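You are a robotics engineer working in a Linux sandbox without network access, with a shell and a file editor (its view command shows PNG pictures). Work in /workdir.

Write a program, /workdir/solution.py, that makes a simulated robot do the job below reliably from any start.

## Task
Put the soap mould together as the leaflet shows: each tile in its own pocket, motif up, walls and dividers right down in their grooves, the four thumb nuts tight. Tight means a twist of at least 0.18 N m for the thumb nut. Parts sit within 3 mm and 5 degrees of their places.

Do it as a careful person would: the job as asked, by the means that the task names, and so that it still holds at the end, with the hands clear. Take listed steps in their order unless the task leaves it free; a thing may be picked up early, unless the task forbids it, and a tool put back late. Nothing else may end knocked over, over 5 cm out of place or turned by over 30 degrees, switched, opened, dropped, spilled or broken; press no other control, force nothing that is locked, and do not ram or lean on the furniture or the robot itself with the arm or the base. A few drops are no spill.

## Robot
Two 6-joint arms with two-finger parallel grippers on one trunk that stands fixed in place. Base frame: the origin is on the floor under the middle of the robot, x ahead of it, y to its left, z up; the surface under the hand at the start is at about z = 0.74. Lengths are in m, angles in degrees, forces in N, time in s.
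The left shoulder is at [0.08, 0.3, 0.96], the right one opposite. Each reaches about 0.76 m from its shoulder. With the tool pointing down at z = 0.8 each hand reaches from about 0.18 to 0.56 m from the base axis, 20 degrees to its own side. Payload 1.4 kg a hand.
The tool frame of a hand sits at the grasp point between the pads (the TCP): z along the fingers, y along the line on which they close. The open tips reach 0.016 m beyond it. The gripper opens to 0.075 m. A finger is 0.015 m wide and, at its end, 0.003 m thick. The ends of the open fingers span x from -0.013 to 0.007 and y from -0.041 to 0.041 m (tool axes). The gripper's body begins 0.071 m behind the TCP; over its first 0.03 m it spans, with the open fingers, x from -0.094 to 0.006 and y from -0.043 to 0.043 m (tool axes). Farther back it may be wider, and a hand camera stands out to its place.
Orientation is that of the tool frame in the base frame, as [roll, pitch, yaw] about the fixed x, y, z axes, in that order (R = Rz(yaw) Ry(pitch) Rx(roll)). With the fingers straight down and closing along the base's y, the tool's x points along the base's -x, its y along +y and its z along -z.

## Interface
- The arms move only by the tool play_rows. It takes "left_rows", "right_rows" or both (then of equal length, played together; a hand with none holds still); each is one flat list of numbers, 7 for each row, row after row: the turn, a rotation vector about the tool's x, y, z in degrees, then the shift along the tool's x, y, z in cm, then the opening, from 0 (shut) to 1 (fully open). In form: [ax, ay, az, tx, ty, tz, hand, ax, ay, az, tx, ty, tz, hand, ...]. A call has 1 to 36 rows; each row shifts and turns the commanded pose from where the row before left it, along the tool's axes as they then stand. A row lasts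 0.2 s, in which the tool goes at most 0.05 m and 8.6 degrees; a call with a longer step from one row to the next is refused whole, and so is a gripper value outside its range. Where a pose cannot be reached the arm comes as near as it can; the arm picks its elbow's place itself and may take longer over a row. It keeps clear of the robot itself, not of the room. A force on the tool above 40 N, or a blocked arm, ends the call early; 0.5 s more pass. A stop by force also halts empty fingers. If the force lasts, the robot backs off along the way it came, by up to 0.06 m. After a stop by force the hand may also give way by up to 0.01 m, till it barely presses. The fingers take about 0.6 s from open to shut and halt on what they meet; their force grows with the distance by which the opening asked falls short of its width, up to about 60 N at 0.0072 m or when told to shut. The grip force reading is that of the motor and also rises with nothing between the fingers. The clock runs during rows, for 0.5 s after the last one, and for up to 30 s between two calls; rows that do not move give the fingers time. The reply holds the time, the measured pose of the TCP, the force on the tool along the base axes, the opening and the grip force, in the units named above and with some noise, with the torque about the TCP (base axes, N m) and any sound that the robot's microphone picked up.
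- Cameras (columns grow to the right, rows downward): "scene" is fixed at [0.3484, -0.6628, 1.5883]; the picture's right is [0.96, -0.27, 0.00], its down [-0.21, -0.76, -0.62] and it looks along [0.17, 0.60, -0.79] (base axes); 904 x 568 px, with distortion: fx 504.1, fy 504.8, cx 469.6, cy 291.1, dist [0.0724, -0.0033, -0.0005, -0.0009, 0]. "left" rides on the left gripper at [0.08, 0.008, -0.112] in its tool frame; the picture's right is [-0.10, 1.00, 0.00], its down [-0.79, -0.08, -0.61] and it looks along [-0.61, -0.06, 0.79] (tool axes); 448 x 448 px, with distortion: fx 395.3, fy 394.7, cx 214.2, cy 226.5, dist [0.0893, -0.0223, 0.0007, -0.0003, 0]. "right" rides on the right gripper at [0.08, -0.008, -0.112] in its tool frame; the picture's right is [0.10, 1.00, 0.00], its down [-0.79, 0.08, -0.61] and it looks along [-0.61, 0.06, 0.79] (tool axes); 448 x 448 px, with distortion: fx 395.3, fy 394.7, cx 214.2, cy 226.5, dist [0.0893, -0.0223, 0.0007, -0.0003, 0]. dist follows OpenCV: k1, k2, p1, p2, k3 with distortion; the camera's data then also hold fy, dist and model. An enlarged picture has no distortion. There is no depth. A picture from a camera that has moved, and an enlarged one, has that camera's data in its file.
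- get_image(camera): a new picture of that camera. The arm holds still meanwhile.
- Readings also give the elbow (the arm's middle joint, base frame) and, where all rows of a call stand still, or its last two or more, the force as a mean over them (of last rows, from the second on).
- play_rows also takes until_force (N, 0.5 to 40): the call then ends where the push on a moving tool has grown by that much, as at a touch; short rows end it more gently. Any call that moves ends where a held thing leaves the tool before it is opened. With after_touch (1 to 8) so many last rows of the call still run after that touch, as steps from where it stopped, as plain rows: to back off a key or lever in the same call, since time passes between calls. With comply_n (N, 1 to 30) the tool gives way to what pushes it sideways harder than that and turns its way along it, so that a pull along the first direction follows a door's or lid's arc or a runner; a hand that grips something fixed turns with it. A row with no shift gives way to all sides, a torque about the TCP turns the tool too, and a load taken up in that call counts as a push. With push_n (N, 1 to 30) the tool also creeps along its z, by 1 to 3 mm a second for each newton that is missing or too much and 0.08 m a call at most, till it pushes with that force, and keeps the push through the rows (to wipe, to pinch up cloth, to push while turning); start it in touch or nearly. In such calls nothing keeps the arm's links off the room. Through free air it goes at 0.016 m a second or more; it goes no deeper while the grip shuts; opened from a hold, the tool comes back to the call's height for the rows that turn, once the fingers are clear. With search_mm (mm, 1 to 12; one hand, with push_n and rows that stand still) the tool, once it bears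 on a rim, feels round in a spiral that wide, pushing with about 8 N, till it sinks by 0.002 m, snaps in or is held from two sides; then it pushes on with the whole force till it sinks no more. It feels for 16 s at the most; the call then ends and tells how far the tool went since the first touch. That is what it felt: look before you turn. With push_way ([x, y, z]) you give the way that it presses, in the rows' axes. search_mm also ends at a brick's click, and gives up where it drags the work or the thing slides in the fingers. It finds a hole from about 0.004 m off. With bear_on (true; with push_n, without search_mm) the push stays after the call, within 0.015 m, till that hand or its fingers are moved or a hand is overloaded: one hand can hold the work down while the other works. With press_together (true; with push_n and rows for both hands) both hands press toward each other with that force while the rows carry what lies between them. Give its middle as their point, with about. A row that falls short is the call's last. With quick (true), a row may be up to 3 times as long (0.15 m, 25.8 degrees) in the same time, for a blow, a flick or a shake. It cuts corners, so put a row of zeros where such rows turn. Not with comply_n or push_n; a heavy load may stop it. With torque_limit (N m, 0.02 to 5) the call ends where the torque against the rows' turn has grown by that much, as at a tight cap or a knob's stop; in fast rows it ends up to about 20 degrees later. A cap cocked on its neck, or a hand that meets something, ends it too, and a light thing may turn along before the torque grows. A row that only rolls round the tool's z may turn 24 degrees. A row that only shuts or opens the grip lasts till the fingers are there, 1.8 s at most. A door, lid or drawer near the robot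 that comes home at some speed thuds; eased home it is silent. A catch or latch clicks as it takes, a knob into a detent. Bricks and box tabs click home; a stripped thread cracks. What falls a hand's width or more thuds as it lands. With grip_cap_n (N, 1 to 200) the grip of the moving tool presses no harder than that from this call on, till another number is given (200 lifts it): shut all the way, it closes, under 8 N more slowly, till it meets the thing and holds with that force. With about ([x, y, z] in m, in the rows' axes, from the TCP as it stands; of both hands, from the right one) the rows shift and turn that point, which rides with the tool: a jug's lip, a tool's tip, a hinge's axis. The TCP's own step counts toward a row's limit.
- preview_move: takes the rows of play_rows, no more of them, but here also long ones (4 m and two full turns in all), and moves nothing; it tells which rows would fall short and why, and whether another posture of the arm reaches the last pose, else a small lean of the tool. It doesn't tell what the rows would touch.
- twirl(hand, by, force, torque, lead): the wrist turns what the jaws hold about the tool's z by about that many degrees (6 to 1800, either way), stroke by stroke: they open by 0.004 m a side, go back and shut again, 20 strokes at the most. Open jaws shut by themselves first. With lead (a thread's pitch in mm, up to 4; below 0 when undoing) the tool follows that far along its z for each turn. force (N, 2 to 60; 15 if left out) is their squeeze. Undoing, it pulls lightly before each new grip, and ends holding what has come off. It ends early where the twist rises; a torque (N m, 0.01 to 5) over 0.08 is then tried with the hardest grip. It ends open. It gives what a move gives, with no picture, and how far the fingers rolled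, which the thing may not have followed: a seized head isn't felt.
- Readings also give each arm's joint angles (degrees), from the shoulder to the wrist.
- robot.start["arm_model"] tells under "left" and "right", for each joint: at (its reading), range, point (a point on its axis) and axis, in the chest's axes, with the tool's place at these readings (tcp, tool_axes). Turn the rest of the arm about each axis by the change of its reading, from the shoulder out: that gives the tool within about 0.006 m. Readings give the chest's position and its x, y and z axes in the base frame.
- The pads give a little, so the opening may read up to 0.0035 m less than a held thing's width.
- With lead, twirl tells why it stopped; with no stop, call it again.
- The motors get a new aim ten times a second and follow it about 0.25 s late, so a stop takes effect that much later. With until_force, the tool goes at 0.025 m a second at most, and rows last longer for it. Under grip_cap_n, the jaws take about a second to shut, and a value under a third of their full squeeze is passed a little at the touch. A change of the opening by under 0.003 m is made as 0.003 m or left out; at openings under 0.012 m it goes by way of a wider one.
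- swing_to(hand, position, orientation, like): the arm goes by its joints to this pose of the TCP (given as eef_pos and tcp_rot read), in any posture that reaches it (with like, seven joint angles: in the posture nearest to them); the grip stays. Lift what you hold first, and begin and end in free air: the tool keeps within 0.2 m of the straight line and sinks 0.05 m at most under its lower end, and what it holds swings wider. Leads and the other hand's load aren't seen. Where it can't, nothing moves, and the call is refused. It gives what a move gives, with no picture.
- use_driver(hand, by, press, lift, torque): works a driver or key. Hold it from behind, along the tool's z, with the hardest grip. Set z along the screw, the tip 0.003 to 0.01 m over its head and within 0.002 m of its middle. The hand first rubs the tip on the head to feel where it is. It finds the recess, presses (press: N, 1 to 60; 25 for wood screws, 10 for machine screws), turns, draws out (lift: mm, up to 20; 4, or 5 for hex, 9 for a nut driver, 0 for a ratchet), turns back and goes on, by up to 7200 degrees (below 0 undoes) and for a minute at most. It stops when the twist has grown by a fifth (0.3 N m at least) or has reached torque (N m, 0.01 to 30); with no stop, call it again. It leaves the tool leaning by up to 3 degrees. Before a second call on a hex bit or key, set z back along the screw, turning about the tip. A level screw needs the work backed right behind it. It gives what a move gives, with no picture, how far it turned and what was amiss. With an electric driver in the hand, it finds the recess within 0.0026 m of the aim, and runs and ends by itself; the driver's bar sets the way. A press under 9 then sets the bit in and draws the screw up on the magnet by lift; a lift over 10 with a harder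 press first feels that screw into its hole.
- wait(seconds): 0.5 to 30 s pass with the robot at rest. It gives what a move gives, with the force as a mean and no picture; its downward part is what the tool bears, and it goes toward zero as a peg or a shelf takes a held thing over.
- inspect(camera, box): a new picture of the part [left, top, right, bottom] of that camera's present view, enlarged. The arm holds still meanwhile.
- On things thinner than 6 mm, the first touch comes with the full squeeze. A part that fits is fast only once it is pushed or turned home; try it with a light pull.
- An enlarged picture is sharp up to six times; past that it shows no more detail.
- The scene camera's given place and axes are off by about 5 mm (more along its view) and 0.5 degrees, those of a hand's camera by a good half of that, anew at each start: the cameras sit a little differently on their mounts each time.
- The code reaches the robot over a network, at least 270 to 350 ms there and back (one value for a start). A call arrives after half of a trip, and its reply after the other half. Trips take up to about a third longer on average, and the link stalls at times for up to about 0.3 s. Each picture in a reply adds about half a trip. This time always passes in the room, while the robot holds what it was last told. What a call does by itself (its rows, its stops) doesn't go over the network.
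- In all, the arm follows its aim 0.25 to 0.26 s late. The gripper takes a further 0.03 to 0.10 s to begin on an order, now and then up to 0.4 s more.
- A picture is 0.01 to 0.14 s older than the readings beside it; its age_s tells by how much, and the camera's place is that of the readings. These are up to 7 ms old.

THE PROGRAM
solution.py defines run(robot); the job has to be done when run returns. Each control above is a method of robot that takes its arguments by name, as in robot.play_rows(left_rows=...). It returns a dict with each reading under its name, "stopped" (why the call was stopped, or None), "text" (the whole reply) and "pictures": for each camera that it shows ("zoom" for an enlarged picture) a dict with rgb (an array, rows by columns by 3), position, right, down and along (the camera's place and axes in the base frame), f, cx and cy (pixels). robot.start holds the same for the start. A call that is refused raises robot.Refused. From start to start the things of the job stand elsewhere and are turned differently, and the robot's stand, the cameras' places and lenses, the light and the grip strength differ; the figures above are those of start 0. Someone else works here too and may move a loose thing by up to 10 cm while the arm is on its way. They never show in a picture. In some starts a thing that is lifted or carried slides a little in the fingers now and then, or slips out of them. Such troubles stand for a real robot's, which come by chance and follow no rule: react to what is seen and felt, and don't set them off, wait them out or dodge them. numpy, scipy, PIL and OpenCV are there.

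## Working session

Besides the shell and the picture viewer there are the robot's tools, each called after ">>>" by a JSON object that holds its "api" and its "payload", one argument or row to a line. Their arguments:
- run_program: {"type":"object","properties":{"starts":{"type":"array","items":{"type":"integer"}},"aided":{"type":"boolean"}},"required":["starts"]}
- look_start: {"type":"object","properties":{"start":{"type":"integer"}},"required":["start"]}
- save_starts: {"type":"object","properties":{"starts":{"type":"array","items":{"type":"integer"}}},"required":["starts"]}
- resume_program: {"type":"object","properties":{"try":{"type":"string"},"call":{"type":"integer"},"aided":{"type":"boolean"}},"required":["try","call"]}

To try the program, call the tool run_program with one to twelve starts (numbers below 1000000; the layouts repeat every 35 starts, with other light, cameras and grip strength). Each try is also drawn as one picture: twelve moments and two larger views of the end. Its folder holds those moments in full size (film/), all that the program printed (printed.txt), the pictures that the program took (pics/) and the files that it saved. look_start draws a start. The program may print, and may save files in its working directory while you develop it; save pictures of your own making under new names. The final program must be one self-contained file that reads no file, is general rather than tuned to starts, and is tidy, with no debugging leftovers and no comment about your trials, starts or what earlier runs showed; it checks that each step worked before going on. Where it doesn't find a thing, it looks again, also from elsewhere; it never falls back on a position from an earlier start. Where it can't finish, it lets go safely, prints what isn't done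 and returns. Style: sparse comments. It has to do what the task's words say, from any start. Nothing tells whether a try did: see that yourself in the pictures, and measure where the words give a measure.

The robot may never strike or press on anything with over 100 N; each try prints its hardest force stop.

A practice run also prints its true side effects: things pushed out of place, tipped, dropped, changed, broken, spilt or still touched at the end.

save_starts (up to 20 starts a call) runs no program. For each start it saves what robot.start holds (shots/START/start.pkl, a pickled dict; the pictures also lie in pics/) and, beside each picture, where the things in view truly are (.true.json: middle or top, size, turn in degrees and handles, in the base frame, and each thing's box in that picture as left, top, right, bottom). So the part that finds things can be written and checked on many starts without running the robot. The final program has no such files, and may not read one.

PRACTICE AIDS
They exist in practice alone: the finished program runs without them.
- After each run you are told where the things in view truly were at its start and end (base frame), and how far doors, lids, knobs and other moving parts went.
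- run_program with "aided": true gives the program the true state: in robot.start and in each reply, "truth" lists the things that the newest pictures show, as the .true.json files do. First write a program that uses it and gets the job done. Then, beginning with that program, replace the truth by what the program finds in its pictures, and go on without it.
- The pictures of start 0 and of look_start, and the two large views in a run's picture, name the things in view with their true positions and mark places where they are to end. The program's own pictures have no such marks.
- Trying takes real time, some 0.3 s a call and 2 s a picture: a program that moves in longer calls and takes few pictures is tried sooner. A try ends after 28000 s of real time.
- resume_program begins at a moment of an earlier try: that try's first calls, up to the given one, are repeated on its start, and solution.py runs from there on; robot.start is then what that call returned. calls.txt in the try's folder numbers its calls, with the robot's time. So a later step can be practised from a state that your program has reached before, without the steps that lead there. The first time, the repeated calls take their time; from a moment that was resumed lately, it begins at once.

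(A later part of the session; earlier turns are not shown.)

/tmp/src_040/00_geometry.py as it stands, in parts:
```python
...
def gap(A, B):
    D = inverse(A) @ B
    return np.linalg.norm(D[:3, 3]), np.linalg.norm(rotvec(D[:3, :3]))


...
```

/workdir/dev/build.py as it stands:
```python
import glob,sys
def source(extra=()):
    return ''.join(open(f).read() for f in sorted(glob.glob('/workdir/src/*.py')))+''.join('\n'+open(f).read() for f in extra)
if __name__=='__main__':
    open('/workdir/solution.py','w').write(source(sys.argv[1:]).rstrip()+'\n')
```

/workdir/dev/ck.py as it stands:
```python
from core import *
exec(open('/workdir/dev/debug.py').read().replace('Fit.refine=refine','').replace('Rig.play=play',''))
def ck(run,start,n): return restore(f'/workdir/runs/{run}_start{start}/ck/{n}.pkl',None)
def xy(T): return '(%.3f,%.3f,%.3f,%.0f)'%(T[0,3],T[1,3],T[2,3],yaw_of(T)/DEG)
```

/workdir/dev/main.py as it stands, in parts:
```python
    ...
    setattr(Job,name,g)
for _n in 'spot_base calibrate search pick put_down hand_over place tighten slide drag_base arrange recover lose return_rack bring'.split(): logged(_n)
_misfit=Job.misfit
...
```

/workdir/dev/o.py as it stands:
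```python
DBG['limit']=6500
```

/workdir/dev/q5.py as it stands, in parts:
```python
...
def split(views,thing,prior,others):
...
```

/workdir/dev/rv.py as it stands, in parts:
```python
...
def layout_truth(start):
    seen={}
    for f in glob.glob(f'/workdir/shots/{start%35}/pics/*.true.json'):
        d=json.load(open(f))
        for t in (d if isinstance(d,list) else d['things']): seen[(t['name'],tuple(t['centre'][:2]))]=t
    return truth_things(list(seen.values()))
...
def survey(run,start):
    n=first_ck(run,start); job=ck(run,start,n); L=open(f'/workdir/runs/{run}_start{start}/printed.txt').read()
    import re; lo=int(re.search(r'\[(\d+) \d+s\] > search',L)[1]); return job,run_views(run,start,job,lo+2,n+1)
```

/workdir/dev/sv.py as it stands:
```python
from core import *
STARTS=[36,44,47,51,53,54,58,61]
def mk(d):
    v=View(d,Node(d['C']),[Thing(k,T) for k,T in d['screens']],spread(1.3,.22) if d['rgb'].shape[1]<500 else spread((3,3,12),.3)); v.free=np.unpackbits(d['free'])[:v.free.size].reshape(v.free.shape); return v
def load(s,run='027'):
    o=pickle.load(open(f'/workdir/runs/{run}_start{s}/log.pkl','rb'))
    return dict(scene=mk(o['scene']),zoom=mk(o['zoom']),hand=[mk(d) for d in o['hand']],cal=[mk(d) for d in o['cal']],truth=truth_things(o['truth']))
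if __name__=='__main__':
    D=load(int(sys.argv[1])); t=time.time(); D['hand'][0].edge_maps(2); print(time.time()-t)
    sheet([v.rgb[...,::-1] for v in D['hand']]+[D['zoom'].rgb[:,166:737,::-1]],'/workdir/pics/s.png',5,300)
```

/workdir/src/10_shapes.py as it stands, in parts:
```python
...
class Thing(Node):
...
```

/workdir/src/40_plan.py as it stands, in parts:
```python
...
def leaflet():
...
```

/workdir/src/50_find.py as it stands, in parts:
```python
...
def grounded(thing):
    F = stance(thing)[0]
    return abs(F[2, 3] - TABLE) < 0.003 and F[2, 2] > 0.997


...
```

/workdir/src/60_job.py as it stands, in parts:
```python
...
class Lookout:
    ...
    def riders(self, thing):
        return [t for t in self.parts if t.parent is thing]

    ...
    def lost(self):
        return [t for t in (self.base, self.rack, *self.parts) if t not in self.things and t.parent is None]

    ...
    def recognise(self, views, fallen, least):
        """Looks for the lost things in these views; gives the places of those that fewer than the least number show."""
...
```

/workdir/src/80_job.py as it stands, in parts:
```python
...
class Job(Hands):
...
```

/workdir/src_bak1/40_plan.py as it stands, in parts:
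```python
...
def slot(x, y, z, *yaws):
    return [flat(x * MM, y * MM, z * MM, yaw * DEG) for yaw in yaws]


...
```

```bash
cd /workdir && cat src/60_job.py
```

```text
# ---------------------------------------------------------------- what is known of the table, and how the hands look at it

def bump(point, width):
    return np.exp(-0.5 * ((CELLS[:, :2] - point[:2]) ** 2).sum(1) / width ** 2)


def resting(outwards):
    return np.array([-outwards, 10, 94, 76, 90, -2 * max(outwards - 40, 0)]) * DEG


class Lookout:
    def __init__(self, robot):
        self.rig = Rig(robot)
        self.steps = leaflet()
        self.slots = sum(self.steps, [])
        self.base, self.rack = Thing('base', np.eye(4)), Thing('rack', np.eye(4))
        self.parts = [Thing(slot.kind, np.eye(4), slot.name) for slot in self.slots]
        self.things = []
        self.alarm = self.outline = self.rack_home = self.arranged = None

    def around(self, *but):
        return [t for t in self.things if t not in but]

    def riders(self, thing):
        return [t for t in self.parts if t.parent is thing]

    def loose(self):
        return [t for t in self.parts if t in self.things and t.parent in (None, self.rack)]

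    def lost(self):
        return [t for t in (self.base, self.rack, *self.parts) if t not in self.things and t.parent is None]

    def due(self):
        return next((left for step in self.steps if (left := [slot for slot in step if not slot.done])), [])

    def lose(self, thing):
        for part in [thing] + self.riders(thing) * (thing is self.rack):
            part.attach(None)
            self.things = self.around(part, *self.riders(part) * (part is self.base))
        self.alarm = thing.world[:3, 3]

    def obstacles(self, arm):
        return self.around(arm.held) + self.rig.other(arm).body()

    def swing(self, arm, T, opening=None):
        goal = arm.solve(T) if np.ndim(T) == 2 else T
        if arm.ease(goal) < -6 * DEG:
            raise Trouble(f'the {arm.name} arm cannot reach there')
        if opening is not None and not arm.held:
            arm.asked = opening
        self.rig.follow({arm: self.rig.rows_through(arm, route(arm, goal, self.obstacles(arm)) or [goal], 0.028 if arm.held else 0.04)})
        arm.fix = np.eye(4)
        arm.take(arm.read)

    def park(self, arm, outwards=40):
        if abs(arm.q - resting(outwards)).max() > 5 * DEG:
            self.swing(arm, resting(outwards))

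    def use(self, arm):
        self.park(self.rig.other(arm))

    def find_mount(self, arm):
        """Finds how the camera sits on the hand from the open fingers in its picture."""
        self.rig.grip({arm: WIDEST})
        fingers = Thing('fingers', np.eye(4), parent=arm.tool)
        fit = Fit([View(self.rig.picture(arm.name), arm.camera)], [fingers], {arm.camera: spread(3, 0.25)}, spacing=3)
        if fit.search(count=6000).search(count=300).refine().support()[0] < 0.55:
            fit.undo()

    def spot_base(self):
        """Finds the base in the scene camera's picture, moving the arms if they hide it."""
        rig, best = self.rig, (0, None)
        wide = View(rig.robot.start['pictures']['scene'], rig.scene)
        uv = wide.project(grid((0.3, 0.8), (-0.25, 0.25), (TABLE, TABLE), step=0.5))
        half = min(max(np.ptp(uv, axis=0) / wide.size), 1) * wide.size / 2
        middle = np.clip(uv.mean(0), half, wide.size - half)
        arm, points = rig.arms[int(rig.scene.T[1, 3] < 0)], grid((0.32, 0.68), (-0.17, 0.17), (TABLE, TABLE), step=0.04)
        seen = lambda q: in_sight(rig.scene.T[:3, 3], points, arm.limbs(q) + hand_things(arm.truly(q), WIDEST)).mean()
        self.use(arm)
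        for outwards in sorted((40, 60, 80, 15, -10, -40), key=lambda a: abs(a - 40) / 400 - seen(resting(a))):
            self.park(arm, outwards)
            picture = rig.picture('scene', np.r_[middle - half, middle + half])
            view = View(picture, Node(camera_pose(picture)), rig.left.body() + rig.right.body(), spread((3, 3, 12), 0.3))
            value = find_base([view], self.base, [], []) * len(showing(view, surface(self.base), [])) / 24
            best = max(best, (value, self.base.T), key=lambda option: option[0])
            if value > 0.75:
                break
        if best[0] < 0.4:
            raise Trouble('the base is nowhere to be seen')
        self.base.T, self.things = best[1], [self.base]

    def calibrate(self, arm):
        """Learns where the hand truly is from pictures of the base, and gives those pictures."""
        self.use(arm)
        arm.forget()
        postures = overlooks(arm, apply(self.base.world, grid((-0.04, 0.04), (-0.04, 0.04), (0.02, 0.02), step=0.02)), (0.22, 0.44))[:150]
        views = []
        for _ in range(min(16, len(postures))):
            if len(views) < 2:
                worth = 0.1 * RNG.random(len(postures)) - (arm.truly(postures) @ arm.camera.T)[:, 2, 2]
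            else:
                worth = np.linalg.slogdet(arm.camera_doubt(postures))[1] - 0.3 * abs(postures - arm.q).max(1)
            self.swing(arm, postures[worth.argmax()], WIDEST)
            postures = np.delete(postures, worth.argmax(), 0)
            view = self.rig.look(arm).frozen()
            fit = Fit([view], [self.base], {view.camera: np.linalg.cholesky(arm.camera_doubt(arm.q))})
            support, points = fit.search(count=20000 if len(views) < 3 else 4000).search(count=300).refine().support()
            if support > 0.68 and points > 60:
                arm.learn(view.camera.T, fit.error(view.camera))
                views.append(view)
            if len(views) == 6:
                break
        if len(views) < 4:
            raise Trouble(f'the {arm.name} camera does not make out the base')
        return views

    def prepare(self):
        for arm in self.rig.arms:
            self.find_mount(arm)
        self.spot_base()
        for arm in self.rig.arms:
            views = self.calibrate(arm)
        orient(views, self.base, on_table(0.3, 0.1), [], 2)
        DECK.T = shift(*np.mean([apply(arm.links[0], arm.foot) - arm.foot for arm in self.rig.arms], 0)[:2], TABLE)
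        self.search()
        self.outline, self.rack_home = border(self.things), self.rack.T if self.rack in self.things else None

    def scan(self, wanted, count):
        """Pictures from the free hands of the cells that are most wanted; lowers the want for those seen."""
        pool, rows = [], []
        for arm in [arm for arm in self.rig.arms if not arm.held]:
            weight = wanted * np.clip(0.6 + 5 * arm.side * CELLS[:, 1], 0.01, 1)
            postures = overlooks(arm, RNG.choice(CELLS, 500, p=weight / weight.sum()), (0.25, 0.5))[:400]
            pool += [(arm, q, C[:3, 3]) for q, C in zip(postures, arm.truly(postures) @ arm.camera.T)]
            rows.append(coverage(arm.truly(postures) @ arm.camera.T))
        seen, eyes, chosen, views = np.vstack(rows), np.array([eye for *_, eye in pool]), [], []
        for _ in range(count if pool else 0):
            best = (seen @ wanted).argmax()
            chosen.append(pool[best])
            wanted *= 1 - 0.7 * seen[best]
            seen[np.linalg.norm(eyes - eyes[best], axis=1) < 0.06] *= 0.5
        for arm, q, _ in sorted(chosen, key=lambda c: (c[0].side, c[1][0])):
            self.use(arm)
            self.swing(arm, q, WIDEST)
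            views.append(self.rig.look(arm).frozen())
        return views

    def review(self, views):
        """Gives up the things that these views should show and do not."""
        for thing in [t for t in self.things if t.parent is None]:
            others = self.around(thing, *self.riders(thing))
            clear = [v for v in views if len(showing(v, surface(thing), others)) >= 18]
            if clear and thing in self.things:
                before = thing.T
                value = examine(clear, thing, sliding(thing, 3, 2), others, self.riders(thing))
                if value < (0.56 if thing.kind == 'nut' else 0.62):
                    thing.T = before
                    if value < 0.4 or thing.kind != 'nut' or shade(clear, surface(thing), 'nut', others) < 0.25:
                        self.lose(thing)

    def identify(self, tile, views):
        """Gives a tile the colour, of those not yet in the mould, that it has shown so far."""
        tile.tint += tint(views, tile, self.things)
        rivals = [t for t in self.parts if t.kind == 'tile' and t.parent is not self.base]
        like = min(rivals, key=lambda t: abs(wrap(np.angle(tile.tint) - HUES[t.name] * DEG)))
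        tile.name, like.name = like.name, tile.name

    def recognise(self, views, fallen, least):
        """Looks for the lost things in these views; gives the places of those that fewer than the least number show."""
        base, rack, doubtful = self.base, self.rack, []
        dividers = lambda: [t for t in self.lost() if 'divider' in t.kind]
        if base in self.lost() and find_base(views, base, self.riders(base), self.things) > 0.68:
            self.things += [base] + self.riders(base)
        if rack in self.lost():
            self.things += find_rack(views, rack, dividers(), self.things, int(fallen))
        for y in RACK_SLOTS if fallen and rack in self.things else ():
            for part in dividers():
                self.things += [part] * find_at(views, part, rack.world @ shift(y=y, z=0.006), 1.5 * SLOT_PLAY, self.things)
        for slot in [slot for slot in self.due() if fallen and not slot.part and base in self.things]:
            for part in [t for t in self.lost() if t.name == slot.name][:1]:
                self.things += [part] * find_at(views, part, base.world @ slot.poses[0], spread((1, 1, 3), 0.7), self.things)
        wanted = [t for t in self.lost() if t not in (base, rack, *dividers() * (least > 1 and rack in self.lost()))]
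        for thing in detect(views, wanted, self.things, fallen):
            if self.outline is not None and overhang(self.outline, (0, 0), np.array([planar(thing.world)[0]]), 0) > 0.13:
                continue
            if sum(len(showing(v, surface(thing), self.things)) >= 8 for v in views) < least:
                doubtful.append(thing.world[:3, 3])
            else:
                self.things.append(thing)
                thing.fallen = fallen
                if thing.kind == 'tile':
                    thing.tint = 0
                    self.identify(thing, views)
        for part in self.loose():
            if 'divider' in part.kind and upright(part) and rack in self.things and gap(part.world, rack.world)[0] < 0.06:
                part.attach(rack)
        return doubtful

    def search(self):
        """Looks over the table, first round the spot where something happened, till everything is found."""
        spot, views = self.alarm, []
        wanted = np.ones(len(CELLS)) if spot is None else bump(spot, 0.08)
        for turn_, count in enumerate((12, 3, 3, 4, 4) if spot is None else (3, 3, 4, 6, 6)):
            views = (views + self.scan(wanted, count))[-20:]
            if spot is not None:
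                self.review(views[-count:])
            doubtful = self.recognise(views, spot is not None or turn_ > 2, 2 if turn_ < 3 else 1)
            self.alarm = None
            if not self.lost():
                return
            near_deck = bump(np.array([0.26, 0]), 0.13) * any(t.kind == 'nut' for t in self.lost())
            wanted = wanted / wanted.max() * (1 + 4 * near_deck) + sum(bump(point, 0.05) for point in doubtful)
            wanted += 0 if spot is None else 0.5 * bump(self.lost()[0].world[:3, 3], 0.12 + 0.1 * turn_)

    def close_views(self, part, count=3):
        """Enlarged pictures of a small part from different sides."""
        points, others, pool, views = surface(part), self.around(part), [], []
        for arm in self.rig.arms:
            postures = overlooks(arm, points, (0.22, 0.42))[:150]
            pool += [(arm, q, C[:3, 3]) for q, C in zip(postures, arm.truly(postures) @ arm.camera.T)]
        ways = np.array([eye - points.mean(0) for *_, eye in pool]).reshape(-1, 3)
        worth = [in_sight(eye, points - UP * 0.008, others).mean() for *_, eye in pool] - 2 * np.linalg.norm(ways, axis=1) - 0.7 * unit(ways)[:, 2]
        for _ in range(count if pool else 0):
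            i = worth.argmax()
            arm, q, _ = pool[i]
            worth += 0.2 * np.array([a is arm for a, *_ in pool]) - 0.5 * np.exp(-4 * ((unit(ways) - unit(ways[i])) ** 2).sum(1))
            self.use(arm)
            self.swing(arm, q, WIDEST)
            whole = self.rig.look(arm)
            half = min(whole.f[0] * 0.07 / np.linalg.norm(ways[i]), 200)
            middle = np.clip(whole.project(points.mean(0)), half, whole.size - half)
            views.append(self.rig.look(arm, np.r_[middle - half, middle + half]).frozen())
        return views

    def scrutinise(self, part):
        """Finds out which way up a nut has fallen."""
        part.fallen = False
        if part.kind == 'nut' and tumble(self.close_views(part), part, self.around(part), True) < 0.42:
            self.lose(part)
            raise Trouble('the nut is not where it seemed to be')

    def sight(self, arm, thing, reach=5):
        """Fits a thing and its neighbours to a new picture from this hand."""
        F, size = stance(thing)
        near = [t for t in self.things if t.parent is None]
        near = [t for t, room in zip(near, gaps(size, np.array([planar(F)[0]]), planar(F)[1], near)) if room < 0.07]
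        main = thing.chain()[-1]
        priors = {t: sliding(t, reach, 0.6 * reach) if t is main else sliding(t, 3, 1.5) for t in near}
        priors.update({t: SLOT_PLAY for t in self.riders(self.rack) if self.rack in near})
        priors[arm.tool] = spread(1.5, 0.3)
        view = self.rig.look(arm)
        fit = Fit([view], near + [r for t in near for r in self.riders(t)], priors, self.things)
        fit.search([main, arm.tool], [main] + self.riders(main))
        for t in priors:
            if t not in (main, arm.tool):
                fit.search([t], [t] + self.riders(t), 500)
        fit.refine()
        if reach > 2 and thing is main and shift_along([view], thing, self.things):
            return self.sight(arm, thing, 2)
        support, points = fit.support(thing)
        gone = [t for t in near if fit.support(t)[0] < 0.25 and len(showing(view, surface(t), self.around(t))) > 15
                and shade([view], surface(t), t.kind, self.around(t)) < 0.15]
        gone += [thing] * int(support < (0.45 if thing.kind == 'nut' else 0.55) or points < 12)
        if gone:
            fit.undo()
            for t in gone:
                self.lose(t)
            raise Trouble(f'the {gone[-1].name} is not where it was')
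        arm.keep_fix()
        if thing.kind == 'tile':
            self.identify(thing, [view])

    def observe(self, arm, goal, part):
        """Brings this hand's camera to where it sees the ends of the part go into their places."""
        length, _, height = part.shape.size
        entry = ENTRY[part.kind]
        points = apply(goal, grid((-length / 2, length / 2), (0, 0), (max(entry, height) + 0.002, entry + height), step=length / 6))
        postures, ways = viewpoints(arm, points.mean(0), (max(0.2, 0.06 + 0.85 * length), 0.55), (15, 62), 7000)
        cameras = arm.truly(postures) @ arm.camera.T
        facing = abs(ways @ goal[:3, 1]) if part.kind != 'nut' else np.hypot(*ways.T[:2])
        worth = facing - 0.8 * np.linalg.norm(cameras[:, :3, 3] - points.mean(0), axis=1) - 0.05 * abs(postures - arm.q).max(1)
        worth[arm.truly(postures)[:, 0, 3] > 0.62] = -np.inf
        things, cloud, best = self.obstacles(arm), hand_points(WIDEST), (-np.inf, None)
        hand = self.rig.other(arm).body()
        things += [Thing(t.kind, raised(t.world, rise)) for rise in (0.03, -entry - 0.012) for t in hand]
        for i in np.argsort(-worth[:900]):
            if worth[i] <= best[0]:
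                break
            X = apply(inverse(cameras[i]), points)
            uv = X[:, :2] / X[:, 2:]
            seen = (abs(uv[:, 0]) < 0.5) & (uv[:, 1] > -0.54) & (uv[:, 1] < 0.1) & in_sight(cameras[i, :3, 3], points, hand)
            value = worth[i] + 2 * (seen.mean() - 1)
            if value > best[0] and clearance(arm.truly(postures[i]), cloud, things, 0.03) >= 0.025:
                if all(apart(arm.limbs(q)[1:], things[-len(hand):] + hand) > 0.03 for q in np.linspace(postures[i], arm.q, 4)[:3]):
                    best = value, postures[i]
        if best[1] is not None:
            self.swing(arm, best[1], WIDEST)
        return best[1] is not None

    def watch(self, arms, part, doubt, mould=True):
        """Fits a part in the hand or just let go, and the mould under it, to new pictures from these hands."""
        views = [self.rig.look(arm) for arm in arms]
        mould = [self.base] + [t for t in self.riders(self.base) if t is not part] if mould else []
        held, size = part.parent is arms[0].tool, part.shape.size
        tilts = np.minimum(0.004 / np.maximum(size[1::-1], 0.02) / DEG, 5) * (1 if size[2] < size[1] else (0.05, 1.5))
        for k in (doubt, 3, 2):
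            before = part.T
            if k == 2 and not shift_along(views, part, self.things):
                break
            priors = {t: on_table(0.35 * doubt, 0.1 * doubt) for t in mould if t.kind != 'tile'}
            priors.update({arm.tool: spread(1.5 * doubt, 0.3 * doubt) for arm in arms if mould or arm is not arms[0]})
            priors.update({self.base: on_table(3 * k, 1.2 * k)} if mould else {})
            priors[part] = pinched(part, k * k + k) if held else spread((1, 1, 3), (*tilts, 0.5))
            fit = Fit(views, [part] + mould, priors, self.things, spacing=4)
            if mould:
                fit.search([self.base] + [arm.tool for arm in arms], mould, 4000)
            fit.search([part] + [arm.tool for arm in arms[1:] if not mould], [part], 3000).refine()
            shares = (fit.support(part), 0.33 if part.kind == 'nut' else 0.48), (fit.support(*mould), 0.45 * bool(mould))
            part_seen, mould_seen = (support >= least or points < 15 for (support, points), least in shares)
            if part_seen and mould_seen:
                for arm in arms:
                    arm.keep_fix()
                return
            fit.undo()
            part.T = before
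        missing = part if mould_seen else self.base
        if missing is self.base or not held:
            self.lose(missing)
        raise Trouble(f'the {missing.name} is not where it should be')


def pinched(part, k):
    """A prior for a part that may have slid and turned between the pads."""
    return np.kron(np.eye(2), part.T[:3, :3].T) * spread((2 * k, 0.3, 1.3 * k), (0.2, 2 * k, 0.2))
```

```bash
cd /workdir && cat dev/rv.py && echo ------ && cat dev/q4.py && echo ----- && cat dev/h3.py && cat dev/sum.py
```

```text
from ck import *
def run_views(run,start,job,lo,hi):
    """Views from a run's saved pictures, posed by the job's calibration."""
    d=f'/workdir/runs/{run}_start{start}/pics/'; out=[]
    for f in sorted(glob.glob(d+'*.png'),key=lambda f:int(f.split('/')[-1].split('_')[0])):
        n,cam=f.split('/')[-1][:-4].split('_')
        if not lo<=int(n)<=hi or cam not in('left','right'): continue
        arm=getattr(job.rig,cam); p=json.load(open(f[:-3]+'json')); p['rgb']=cv2.imread(f)[...,::-1].copy()
        p0=json.load(open(d+f'000_{cam}.json')); st=pickle.load(open(f'/workdir/shots/{start%35}/start.pkl','rb'))
        r,pi,y=np.array(st[cam+'_tcp_rot'])*DEG; T0=pose(turn((0,0,y))@turn((0,pi,0))@turn((r,0,0)),st[cam+'_eef_pos'])
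        mount=inverse(T0)@camera_pose(st['pictures'][cam]); q=arm.backward(camera_pose(p)@inverse(mount))
        arm.fix=np.eye(4); arm.tool.T=arm.truly(q); v=View(p,arm.camera,[]).mask_gripper(0.075).frozen(); v.n=int(n); out.append(v)
    return out
def layout_truth(start):
    seen={}
    for f in glob.glob(f'/workdir/shots/{start%35}/pics/*.true.json'):
        d=json.load(open(f))
        for t in (d if isinstance(d,list) else d['things']): seen[(t['name'],tuple(t['centre'][:2]))]=t
    return truth_things(list(seen.values()))
def first_ck(run,start): return min(int(f.split('/')[-1][:-4]) for f in glob.glob(f'/workdir/runs/{run}_start{start}/ck/*.pkl'))
def survey(run,start):
    n=first_ck(run,start); job=ck(run,start,n); L=open(f'/workdir/runs/{run}_start{start}/printed.txt').read()
    import re; lo=int(re.search(r'\[(\d+) \d+s\] > search',L)[1]); return job,run_views(run,start,job,lo+2,n+1)
------
from rv import *
import sv,resource
def test(s,V,truth):
    t0=time.time(); job=Job.__new__(Job); job.steps=leaflet(); job.slots=sum(job.steps,[]); job.base,job.rack=Thing('base',np.eye(4)),Thing('rack',np.eye(4))
    job.parts=[Thing(slot.kind,np.eye(4),slot.name) for slot in job.slots]
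    for part,y in zip([p for p in job.parts if 'divider' in p.kind],RACK_SLOTS): part.parent,part.T=job.rack,shift(y=y,z=0.006)
    job.things=[]; job.recognise(V,False,1); first=[t.name for t in job.lost()]
    if job.lost(): job.recognise(V,True,1)
    bad=[]
    for th in job.things:
        U=[u for u in truth if u.name==th.name]
        if th.kind in('rack',) or not U: continue
        d=min(gap(th.world,u.world)[0] for u in U)
        if d>0.012 and (th.kind!='nut' or not grounded(th)): bad.append((th.name,xy(th.world)))
    print(s,'first lost',first,'lost',[t.name for t in job.lost()],'BAD',bad,'%.0fs'%(time.time()-t0),flush=True)
for s in (6,0,8,14,24,30):
    job,V=survey('031',s); test(s,V[:12],layout_truth(s))
for s in sv.STARTS:
    D=sv.load(s); test(s,D['hand'],D['truth'])
-----
from sv import *
import resource
def rep(found,truth):
    o=[]
    for th in found:
        u=min([u for u in truth if u.name==th.name] or [None],key=lambda u:gap(th.world,u.world)[0] if u else 0)
        if u is None or th.kind=='nut': o.append('%s(%.2f)'%(th.name[:3],getattr(th,'value',0))); continue
        d=gap(th.world,u.world)[0]*1e3; a=wrap(yaw_of(th.world)-yaw_of(u.world),2*np.pi if 'wall' in th.kind or th.kind=='base' else np.pi)/DEG
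        o.append(('%s(%.2f)'%(th.name[:3],getattr(th,'value',0)))+(' !%.0f/%.0f'%(d,a) if d>7 or abs(a)>2 else ''))
    return ' '.join(o)
for s in list(map(int,sys.argv[1:])) or STARTS:
    D=load(s); V=D['hand']; del D['cal']; t=time.time(); I=np.eye(4)
    b=Thing('base',I); f=detect([D['zoom']],[b],[]); o=rep(f,D['truth'])
    b=Thing('base',I); f=detect([D['scene']],[b],[]); print(s,'scene:',o,rep(f,D['truth']),'%.1fs'%(time.time()-t))
    known=detect(V,[b],[])
    rack=Thing('rack',I); div=[Thing(k,shift(y=y,z=.006),parent=rack) for k,y in zip(('long divider','cross divider','cross divider'),RACK_SLOTS)]
    if find_rack(V,rack,div,known): known+=[rack]+div
    rack.value=examine(V,rack,on_table(1,1),known,div)
    W=[Thing('tile',I,c) for c in POCKETS]+[Thing(k,I) for k in ['bar']*2+['long wall']*2+['end wall']*2+['nut']*4]
    known+=detect(V,W,known)
    print('  ',len(known),rep(known,D['truth']),'%.1fs'%(time.time()-t),resource.getrusage(0).ru_maxrss//1000)
import sys,re,glob
# one-line digests of runs: python dev/sum.py 031 [start]
for f in sorted(glob.glob(f'/workdir/runs/{sys.argv[1]}_start{sys.argv[2] if len(sys.argv)>2 else "*"}/printed.txt')):
    out=[]; n=0; last=None; rep=0
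    def add(s):
        if out and out[-1][0]==s.split('@')[0]: out[-1][1]+=1
        else: out.append([s.split('@')[0],1,s])
    for l in open(f):
        m=re.match(r'\[(\d+) (\d+)s\] (.*)',l)
        if not m:
            if l.startswith(('Traceback','Not done','The mould')) or 'Error' in l: add(l.strip()[:70])
            continue
        c,t,r=m.groups()
        if r.startswith('> place'): w=r.split(); add(''.join(x[0] for x in w[4:-1])+w[2][0].upper()+'#%d'%len(out)); out[-1][2]=out[-1][2].split('#')[0]; out[-1].append(0)
        elif r.strip().startswith('misfit') and out and len(out[-1])>3: out[-1][3]+=1
        elif r.startswith('> ') and r.split()[1] in('put_down','hand_over','slide','drag_base','tighten','search','lose'): add(r.split()[1].replace('put_down','PUT').replace('tighten','T')+(' '+re.sub(r'\(.*','',r[7:]) if 'lose' in r else '')+'@'+c)
        elif r.startswith('!!'): add('!'+r[6:60]+'@'+c)
        elif r.startswith('STOPPED'): add('q' if 'torque' in r else 'STOP '+r.split(':')[1][:28]+'@'+c)
        elif r.startswith('END'): add(r+' '+t+'s')
    print(f.split('/')[-2],' '.join(o[2]+(str(o[3]) if len(o)>3 else '')+(f'x{o[1]}' if o[1]>1 else '') for o in out)[:int(sys.argv[3]) if len(sys.argv)>3 else 1300],'\n')
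```

```bash
cd /workdir && cat > dev/q8.py <<'EOF'
from rv import *
import sys
def test(s,V,truth):
    t0=time.time(); job=Job.__new__(Job); job.steps=leaflet(); job.slots=sum(job.steps,[]); job.base,job.rack=Thing('base',np.eye(4)),Thing('rack',np.eye(4))
    job.parts=[Thing(slot.kind,np.eye(4),slot.name) for slot in job.slots]; job.outline=None
    job.things=[]; job.recognise(V,False,2); first=[t.name for t in job.lost()]
    bad=[]
    for th in job.things:
        U=[u for u in truth if u.name==th.name]
        if th.kind in('rack',) or not U: continue
        d=min(gap(th.world,u.world)[0] for u in U)
        if d>0.010 and (th.kind!='nut' or not grounded(th)): bad.append((th.name,xy(th.world),round(d,3)))
    print(s,'lost',first,'riders',len(job.riders(job.rack)),'BAD',bad,'%.0fs'%(time.time()-t0),flush=True)
for s in map(int,sys.argv[1:]):
    job,V=survey('040',s); test(s,V[:12],layout_truth(s))
EOF
cd dev && (python q8.py 70 78 76 84 91 & python q8.py 99 73 83 90 96; wait)
```

```text
99 lost ['long wall', 'long wall', 'end wall', 'end wall'] riders 3 BAD [] 31s
70 lost ['long wall', 'long wall', 'end wall', 'nut'] riders 3 BAD [] 37s
73 lost ['rack', 'orange', 'blue', 'yellow', 'long wall', 'long divider', 'cross divider', 'cross divider'] riders 0 BAD [('end wall', '(0.535,0.164,0.740,-88)', np.float64(0.011))] 29s
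78 lost ['yellow', 'orange', 'pink', 'purple', 'blue', 'long wall', 'nut', 'nut'] riders 3 BAD [] 30s
83 lost ['rack', 'purple', 'long wall', 'long wall', 'end wall', 'end wall', 'long divider', 'cross divider', 'cross divider', 'nut', 'nut'] riders 0 BAD [('base', '(0.581,-0.002,0.740,-9)', np.float64(0.023)), ('teal', '(0.513,-0.214,0.740,-16)', np.float64(0.024)), ('orange', '(0.441,-0.522,0.740,130)', np.float64(0.024)), ('yellow', '(0.325,-0.515,0.740,158)', np.float64(0.024)), ('pink', '(0.466,-0.344,0.740,-157)', np.float64(0.023)), ('blue', '(0.352,-0.353,0.740,2)', np.float64(0.023)), ('bar', '(0.654,-0.487,0.740,120)', np.float64(0.024)), ('bar', '(0.655,-0.256,0.740,100)', np.float64(0.023))] 24s
76 lost ['yellow', 'purple', 'blue', 'long wall'] riders 3 BAD [] 40s
90 lost ['rack', 'long wall', 'long wall', 'end wall', 'end wall', 'long divider', 'cross divider', 'cross divider', 'nut', 'nut'] riders 0 BAD [('base', '(0.549,0.042,0.740,-95)', np.float64(0.023)), ('purple', '(0.381,-0.158,0.740,-170)', np.float64(0.025)), ('yellow', '(0.352,-0.396,0.740,58)', np.float64(0.024)), ('orange', '(0.490,-0.448,0.740,137)', np.float64(0.024)), ('teal', '(0.485,-0.160,0.740,-160)', np.float64(0.025)), ('pink', '(0.472,-0.302,0.740,106)', np.float64(0.025)), ('blue', '(0.386,-0.303,0.740,5)', np.float64(0.024)), ('bar', '(0.632,-0.221,0.740,87)', np.float64(0.024)), ('bar', '(0.696,-0.189,0.740,91)', np.float64(0.025))] 33s
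96 lost ['long wall', 'long wall', 'end wall', 'end wall'] riders 3 BAD [('base', '(0.593,0.021,0.740,-134)', np.float64(0.011)), ('long divider', '(0.597,0.295,0.746,-87)', np.float64(0.01)), ('cross divider', '(0.637,0.296,0.746,-87)', np.float64(0.01)), ('cross divider', '(0.677,0.298,0.746,-87)', np.float64(0.01)), ('teal', '(0.584,-0.222,0.740,-6)', np.float64(0.01))] 33s
84 lost ['yellow', 'long wall'] riders 3 BAD [('end wall', '(0.453,0.392,0.740,-91)', np.float64(0.014)), ('bar', '(0.628,-0.172,0.740,76)', np.float64(0.011))] 45s
91 lost ['rack', 'end wall', 'end wall', 'long divider', 'cross divider', 'cross divider'] riders 0 BAD [('blue', '(0.409,-0.281,0.740,173)', np.float64(0.011)), ('yellow', '(0.397,-0.369,0.740,23)', np.float64(0.012)), ('orange', '(0.549,-0.414,0.740,136)', np.float64(0.014)), ('pink', '(0.514,-0.300,0.740,155)', np.float64(0.011)), ('bar', '(0.696,-0.221,0.740,40)', np.float64(0.011))] 11s
```

```bash
cd /workdir && for s in 70 73 83 90 91 96; do grep -n "> search\|  found" runs/040_start$s/printed.txt | head -2 | cut -c1-100; ls runs/040_start$s/pics | grep png | sort -n | awk -F_ '$1>30 && $1<130' | tr '\n' ' ' | sed 's/.png//g;s/_left/L/g;s/_right/R/g'; echo; done
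```

```text
21:[43 77s] > search
22:[76 192s]   found rack(0.589,0.317,0.740,-95) long divider(0.549,0.320,0.746,-95) cross divider(0
031L 034L 036L 040R 043R 045R 049R 052R 055R 058R 060R 063R 065R 067R 070R 072R 076L 079L 081L 083L 086L 090R 094L 096L 099L 101R 109R 112R 123R 124L 126R 127L 129R 
21:[34 52s] > search
22:[68 156s]   found rack(0.651,0.187,0.740,-94) long divider(0.611,0.189,0.746,-94) cross divider(0
032R 034R 037R 039R 042R 044R 048R 050R 053R 056R 059R 062R 066L 068L 070L 073L 075L 078L 082R 084R 088L 091L 093L 101L 105L 109R 111R 118R 122R 126L 
21:[36 62s] > search
22:[62 154s]   found rack(0.629,0.241,0.740,-85) long divider(0.589,0.237,0.746,-85) cross divider(0
031R 034R 038R 041R 044R 048R 052R 054R 057R 059R 062R 064R 068L 070L 073L 076L 078L 080L 084R 086R 088R 098R 102R 105R 107R 117R 121R 123R 125R 
21:[32 54s] > search
22:[57 137s]   found rack(0.621,0.285,0.740,-105) long divider(0.583,0.296,0.746,-105) cross divider
033R 035R 038R 041R 044R 046R 048R 052R 055R 057R 061L 064L 066L 068L 071L 073L 076L 078L 086L 091L 094R 097R 105R 109R 111R 114R 116R 124R 129R 
21:[32 61s] > search
22:[65 171s]   found rack(0.640,0.338,0.740,-94) long divider(0.600,0.341,0.746,-94) cross divider(0
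032R 035R 037R 040R 043R 046R 049R 052R 054R 056R 059R 061R 065L 067L 070L 072L 074L 078R 082L 084L 087L 097L 102L 105L 107L 109L 118L 124L 127R 
21:[33 55s] > search
22:[58 138s]   found rack(0.639,0.295,0.740,-87) long divider(0.599,0.294,0.746,-87) cross divider(0
031R 034R 036R 039R 041R 045R 047R 050R 052R 055R 058R 062L 064L 067L 069L 071L 074L 078R 082R 084R 086R 089R 091R 100R 104R 108L 110L 119L 123L 125L 128R 
```

```bash
cd /workdir && sed -n 1,8p runs/040_start83/calls.txt | cut -c1-100; sed -n 36,42p runs/040_start83/calls.txt | cut -c1-100; ls runs/040_start83/pics | grep png | sort -n | head -40 | tr '\n' ' '; cat dev/ck.py; cat dev/near.py
```

```text
1 0.9 s play_rows
2 1.2 s get_image
3 2.5 s play_rows
4 2.8 s get_image
5 5.3 s play_rows
6 7.7 s play_rows
7 8.0 s inspect
8 11.3 s play_rows
36 90.7 s get_image
37 100.4 s play_rows
38 102.0 s play_rows
39 102.4 s get_image
40 104.6 s play_rows
41 105.0 s get_image
42 107.2 s play_rows
000_left.png 000_right.png 000_scene.png 002_left.png 004_right.png 008_zoom.png 013_left.png 015_left.png 019_left.png 022_left.png 025_left.png 027_left.png 031_right.png 034_right.png 038_right.png 041_right.png 044_right.png 048_right.png 052_right.png 054_right.png 057_right.png 059_right.png 062_right.png 064_right.png 068_left.png 070_left.png 073_left.png 076_left.png 078_left.png 080_left.png 084_right.png 086_right.png 088_right.png 098_right.png 102_right.png 105_right.png 107_right.png 117_right.png 121_right.png 123_right.png from core import *
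exec(open('/workdir/dev/debug.py').read().replace('Fit.refine=refine','').replace('Rig.play=play',''))
def ck(run,start,n): return restore(f'/workdir/runs/{run}_start{start}/ck/{n}.pkl',None)
def xy(T): return '(%.3f,%.3f,%.3f,%.0f)'%(T[0,3],T[1,3],T[2,3],yaw_of(T)/DEG)
# near.py run start x y z from to [n] : crops of the hand pictures around a point
import sys,glob,json,cv2,numpy as np,os
sys.path.insert(0,'/workdir/dev'); from sheet import sheet
run,start=sys.argv[1:3]; p=np.array(list(map(float,sys.argv[3:6]))); a,b=map(int,sys.argv[6:8]); n=int(sys.argv[8]) if len(sys.argv)>8 else 8
R=float(os.environ.get('R',0.05)); out=[]
for f in glob.glob(f'/workdir/runs/{run}_start{start}/pics/*.json'):
    k=int(os.path.basename(f).split('_')[0])
    if not a<=k<=b: continue
    j=json.load(open(f)); d=p-np.array(j['position']); z=d@j['along']
    if z<0.05: continue
    u,v=j['cx']+j['f']*(d@j['right'])/z,j['cy']+j['f']*(d@j['down'])/z
    if 40<u<408 and 40<v<300: out.append((z,k,f,u,v,j['f']*R/z))
ims=[]
for z,k,f,u,v,r in sorted(out)[:n]:
    i=cv2.getRectSubPix(cv2.imread(f[:-5]+'.png'),(int(2*r),int(2*r)),(u,v)); i=cv2.resize(i,(300,300),interpolation=cv2.INTER_CUBIC); cv2.putText(i,os.path.basename(f)[:-5],(4,14),0,.45,(0,255,255)); ims.append(i)
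sheet(ims,'/workdir/pics/s.png',4,300)
```

```bash
cd /workdir && python - <<'EOF'
s=open('dev/rv.py').read()
s=s.replace("""    for f in sorted(glob.glob(d+'*.png'),key=lambda f:int(f.split('/')[-1].split('_')[0])):
        n,cam=f.split('/')[-1][:-4].split('_')
        if not lo<=int(n)<=hi""","""    calls=[int(l.split()[0]) for l in open(d+'../calls.txt') if 'get_image' in l or 'inspect' in l]
    for n,f in zip(calls,sorted(glob.glob(d+'*.png'),key=lambda f:int(f.split('/')[-1].split('_')[0]))[3:]):
        _,cam=f.split('/')[-1][:-4].split('_')
        if not lo<=int(n)<=hi""").replace("lo+2,n+1","lo+1,n")
open('dev/rv.py','w').write(s)
EOF
for s in 83 70; do grep -c "get_image\|inspect" runs/040_start$s/calls.txt; ls runs/040_start$s/pics/*.png | wc -l; done
cd dev && sed -i 's/d>0.010/d>0.028/' q8.py && (python q8.py 70 78 76 84 91 & python q8.py 99 73 83 90 96; wait)
```

```text
385
388
359
362
99 lost [] riders 3 BAD [] 45s
70 lost ['nut', 'nut'] riders 3 BAD [] 51s
73 lost ['orange'] riders 3 BAD [] 37s
78 lost ['orange', 'long wall', 'nut', 'nut'] riders 3 BAD [] 41s
83 lost [] riders 3 BAD [] 51s
76 lost ['yellow', 'purple', 'blue', 'long wall'] riders 3 BAD [] 42s
84 lost ['yellow'] riders 3 BAD [] 38s
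90 lost [] riders 3 BAD [] 40s
91 lost ['nut'] riders 3 BAD [] 29s
96 lost [] riders 3 BAD [] 32s
```

```bash
cd /workdir && sed -i "s/recover lose return_rack bring'/recover lose return_rack bring stand_up scrutinise draw_near'/" dev/main.py && python dev/build.py dev/debug.py dev/main.py dev/o.py && python -c "
import ast;ast.parse(open('solution.py').read())" && cp -r src /tmp/src_041
```

```text
(no output)
```

>>> {"api": "run_program", "payload": {
  "starts": [78,76,84,91,99,73,90,96,102,110]
}}

```text
start 78: the program ran to its end; ended at 2031 s after 1076 calls; force stops 0; side effects: none; picture: runs/041_start78/film.png
truly, at the start (base frame, m): mould base middle [0.46, -0.046, 0.786], turned 86.0 degrees; pink motif tile middle [0.362, -0.429, 0.747], turned 37.0 degrees; yellow motif tile middle [0.249, -0.471, 0.747], turned -48.0 degrees; teal motif tile middle [0.505, -0.305, 0.747], turned -113.0 degrees; purple motif tile middle [0.283, -0.293, 0.747], turned 81.0 degrees; orange motif tile middle [0.268, -0.58, 0.747], turned -95.0 degrees; blue motif tile middle [0.265, -0.371, 0.747], turned -103.0 degrees; long wall middle [0.217, 0.178, 0.765], turned -93.0 degrees; end wall middle [0.445, 0.224, 0.765], turned 88.0 degrees; cross divider middle [0.538, 0.235, 0.771], turned -81.0 degrees; clamp bar middle [0.474, -0.552, 0.745], turned 76.0 degrees; long wall middle [0.277, 0.18, 0.765], turned 83.0 degrees; end wall middle [0.382, 0.256, 0.765], turned -74.0 degrees; cross divider middle [0.578, 0.241, 0.771], turned -81.0 degrees; clamp bar middle [0.604, -0.425, 0.745], turned -87.0 degrees; long divider middle [0.499, 0.229, 0.771], turned -81.0 degrees
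truly, at the end (base frame, m): mould base middle [0.444, -0.036, 0.786], turned 91.0 degrees; pink motif tile middle [0.407, -0.094, 0.762], turned 91.0 degrees; yellow motif tile middle [0.406, -0.037, 0.762], turned -89.0 degrees; teal motif tile middle [0.405, 0.02, 0.762], turned -90.0 degrees; purple motif tile middle [0.484, -0.093, 0.762], turned 91.0 degrees; orange motif tile middle [0.483, -0.036, 0.762], turned 91.0 degrees; blue motif tile middle [0.482, 0.022, 0.762], turned -89.0 degrees; long wall middle [0.528, -0.035, 0.785], turned 91.0 degrees; end wall middle [0.443, 0.053, 0.785], turned -179.0 degrees; cross divider middle [0.446, -0.064, 0.785], turned 1.0 degrees; clamp bar middle [0.446, -0.14, 0.815], turned -179.0 degrees; long wall middle [0.36, -0.038, 0.785], turned -89.0 degrees; end wall middle [0.446, -0.125, 0.785], turned 1.0 degrees; cross divider middle [0.445, -0.007, 0.785], turned 1.0 degrees; clamp bar middle [0.443, 0.068, 0.815], turned 1.0 degrees; long divider middle [0.445, -0.035, 0.785], turned -89.0 degrees
2555s]  fit follow_nut 0.74/456 base 0.00/0 [0.8 0.4 0.  0.  0.  0.1] [-0.1 -0.  -0.3 -0.  -0.1  0. ]
[1069 2565s]   twist 0.45 [-0.15, 0.0, 0.04] w 24.4 49.8
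[1070 2572s]   twist 0.45 [0.1, 0.06, 0.04] w 24.4 50.3
[1071 2582s]   twist 0.45 [0.02, -0.03, 0.22] w 24.4 50.0
[1072 2593s]   twist 0.45 [0.08, 0.16, 0.48] w 23.8 50.7
The mould is put together.
[1076 2601s] END 19 done; MB 259 cpu 138
                                                                                                                                                                                                                                                                                                                                                                                                                                                                                                                                                                                                                                                                                                                                                                                                                                                                                                                                                                                                                                                                                                                                                                                                                                                                                                                                                                                                                                                                                                                                                                                                                                                                                                                                                                                                                                                                                                                                                                                                                                                                                                                                                                                    .

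start 76: the program ran to its end; ended at 1144 s after 581 calls; force stops 0; side effects: sm base is still touched; picture: runs/041_start76/film.png
truly, at the start (base frame, m): mould base middle [0.47, -0.17, 0.786], turned 8.0 degrees; pink motif tile middle [0.387, -0.416, 0.747], turned -107.0 degrees; yellow motif tile middle [0.336, -0.636, 0.747], turned -28.0 degrees; teal motif tile middle [0.37, -0.335, 0.747], turned -95.0 degrees; purple motif tile middle [0.275, -0.381, 0.747], turned -58.0 degrees; orange motif tile middle [0.359, -0.528, 0.747], turned -94.0 degrees; blue motif tile middle [0.242, -0.51, 0.747], turned -97.0 degrees; long wall middle [0.216, 0.126, 0.765], turned -95.0 degrees; end wall middle [0.336, 0.089, 0.765], turned 94.0 degrees; cross divider middle [0.544, 0.113, 0.771], turned -98.0 degrees; clamp bar middle [0.465, -0.418, 0.745], turned -90.0 degrees; long wall middle [0.292, 0.059, 0.765], turned 94.0 degrees; end wall middle [0.409, 0.156, 0.765], turned -102.0 degrees; cross divider middle [0.584, 0.107, 0.771], turned -98.0 degrees; clamp bar middle [0.582, -0.5, 0.745], turned 108.0 degrees; long divider middle [0.504, 0.119, 0.771], turned -98.0 degrees
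truly, at the end (base frame, m): mould base middle [0.42, -0.115, 0.786], turned 42.0 degrees; pink motif tile middle [0.352, -0.125, 0.762], turned -138.0 degrees; yellow motif tile middle [0.394, -0.087, 0.762], turned 42.0 degrees; teal motif tile middle [0.436, -0.048, 0.762], turned -138.0 degrees; purple motif tile middle [0.404, -0.182, 0.762], turned 43.0 degrees; orange motif tile middle [0.446, -0.144, 0.762], turned 42.0 degrees; blue motif tile middle [0.488, -0.106, 0.762], turned 42.0 degrees; long wall middle [0.476, -0.176, 0.785], turned 42.0 degrees; end wall middle [0.332, 0.158, 0.765], turned 86.0 degrees; cross divider middle [0.544, 0.113, 0.771], turned -98.0 degrees; clamp bar middle [0.465, -0.418, 0.745], turned -90.0 degrees; long wall middle [0.364, -0.054, 0.785], turned -138.0 degrees; end wall middle [0.354, -0.175, 0.785], turned -48.0 degrees; cross divider middle [0.584, 0.107, 0.771], turned -98.0 degrees; clamp bar middle [0.582, -0.5, 0.745], turned 108.0 degrees; long divider middle [0.504, 0.119, 0.771], turned -98.0 degrees
are in each other's way
Trouble: the arms are in each other's way
Not done: end wall is not in its place; long divider is not in its place; cross divider is not in its place; cross divider is not in its place; bar is not in its place; bar is not in its place; nut is not in its place; nut is not in its place; nut is not in its place; nut is not in its place
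[581 1002s] END 9 done; MB 280 cpu 102
                                                                                                                                                                                                                                                                                                                                                                                                                                                                                                                                                                                                                                                                                                                                                                                                                                                                                                                                                                                                                                                                                                                                                                                                                                                                                                                                                                                                                                                                                                                                                                                                                                                                                                                                                                                                                                                                                                                                                                                                                                                                                                                                                                                    .

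start 84: the program ran to its end; ended at 2105 s after 1034 calls; force stops 0; side effects: none; picture: runs/041_start84/film.png
truly, at the start (base frame, m): mould base middle [0.458, 0.078, 0.786], turned -89.0 degrees; pink motif tile middle [0.408, -0.24, 0.747], turned -84.0 degrees; yellow motif tile middle [0.297, -0.434, 0.747], turned -59.0 degrees; teal motif tile middle [0.382, -0.116, 0.747], turned -64.0 degrees; purple motif tile middle [0.277, -0.156, 0.747], turned 96.0 degrees; orange motif tile middle [0.44, -0.404, 0.747], turned -18.0 degrees; blue motif tile middle [0.298, -0.235, 0.747], turned -93.0 degrees; long wall middle [0.275, 0.358, 0.765], turned -95.0 degrees; end wall middle [0.399, 0.366, 0.765], turned 86.0 degrees; cross divider middle [0.637, 0.338, 0.771], turned -58.0 degrees; clamp bar middle [0.5, -0.175, 0.745], turned -100.0 degrees; long wall middle [0.335, 0.378, 0.765], turned 85.0 degrees; end wall middle [0.455, 0.406, 0.765], turned -91.0 degrees; cross divider middle [0.671, 0.359, 0.771], turned -58.0 degrees; clamp bar middle [0.636, -0.164, 0.745], turned -104.0 degrees; long divider middle [0.603, 0.317, 0.771], turned -58.0 degrees
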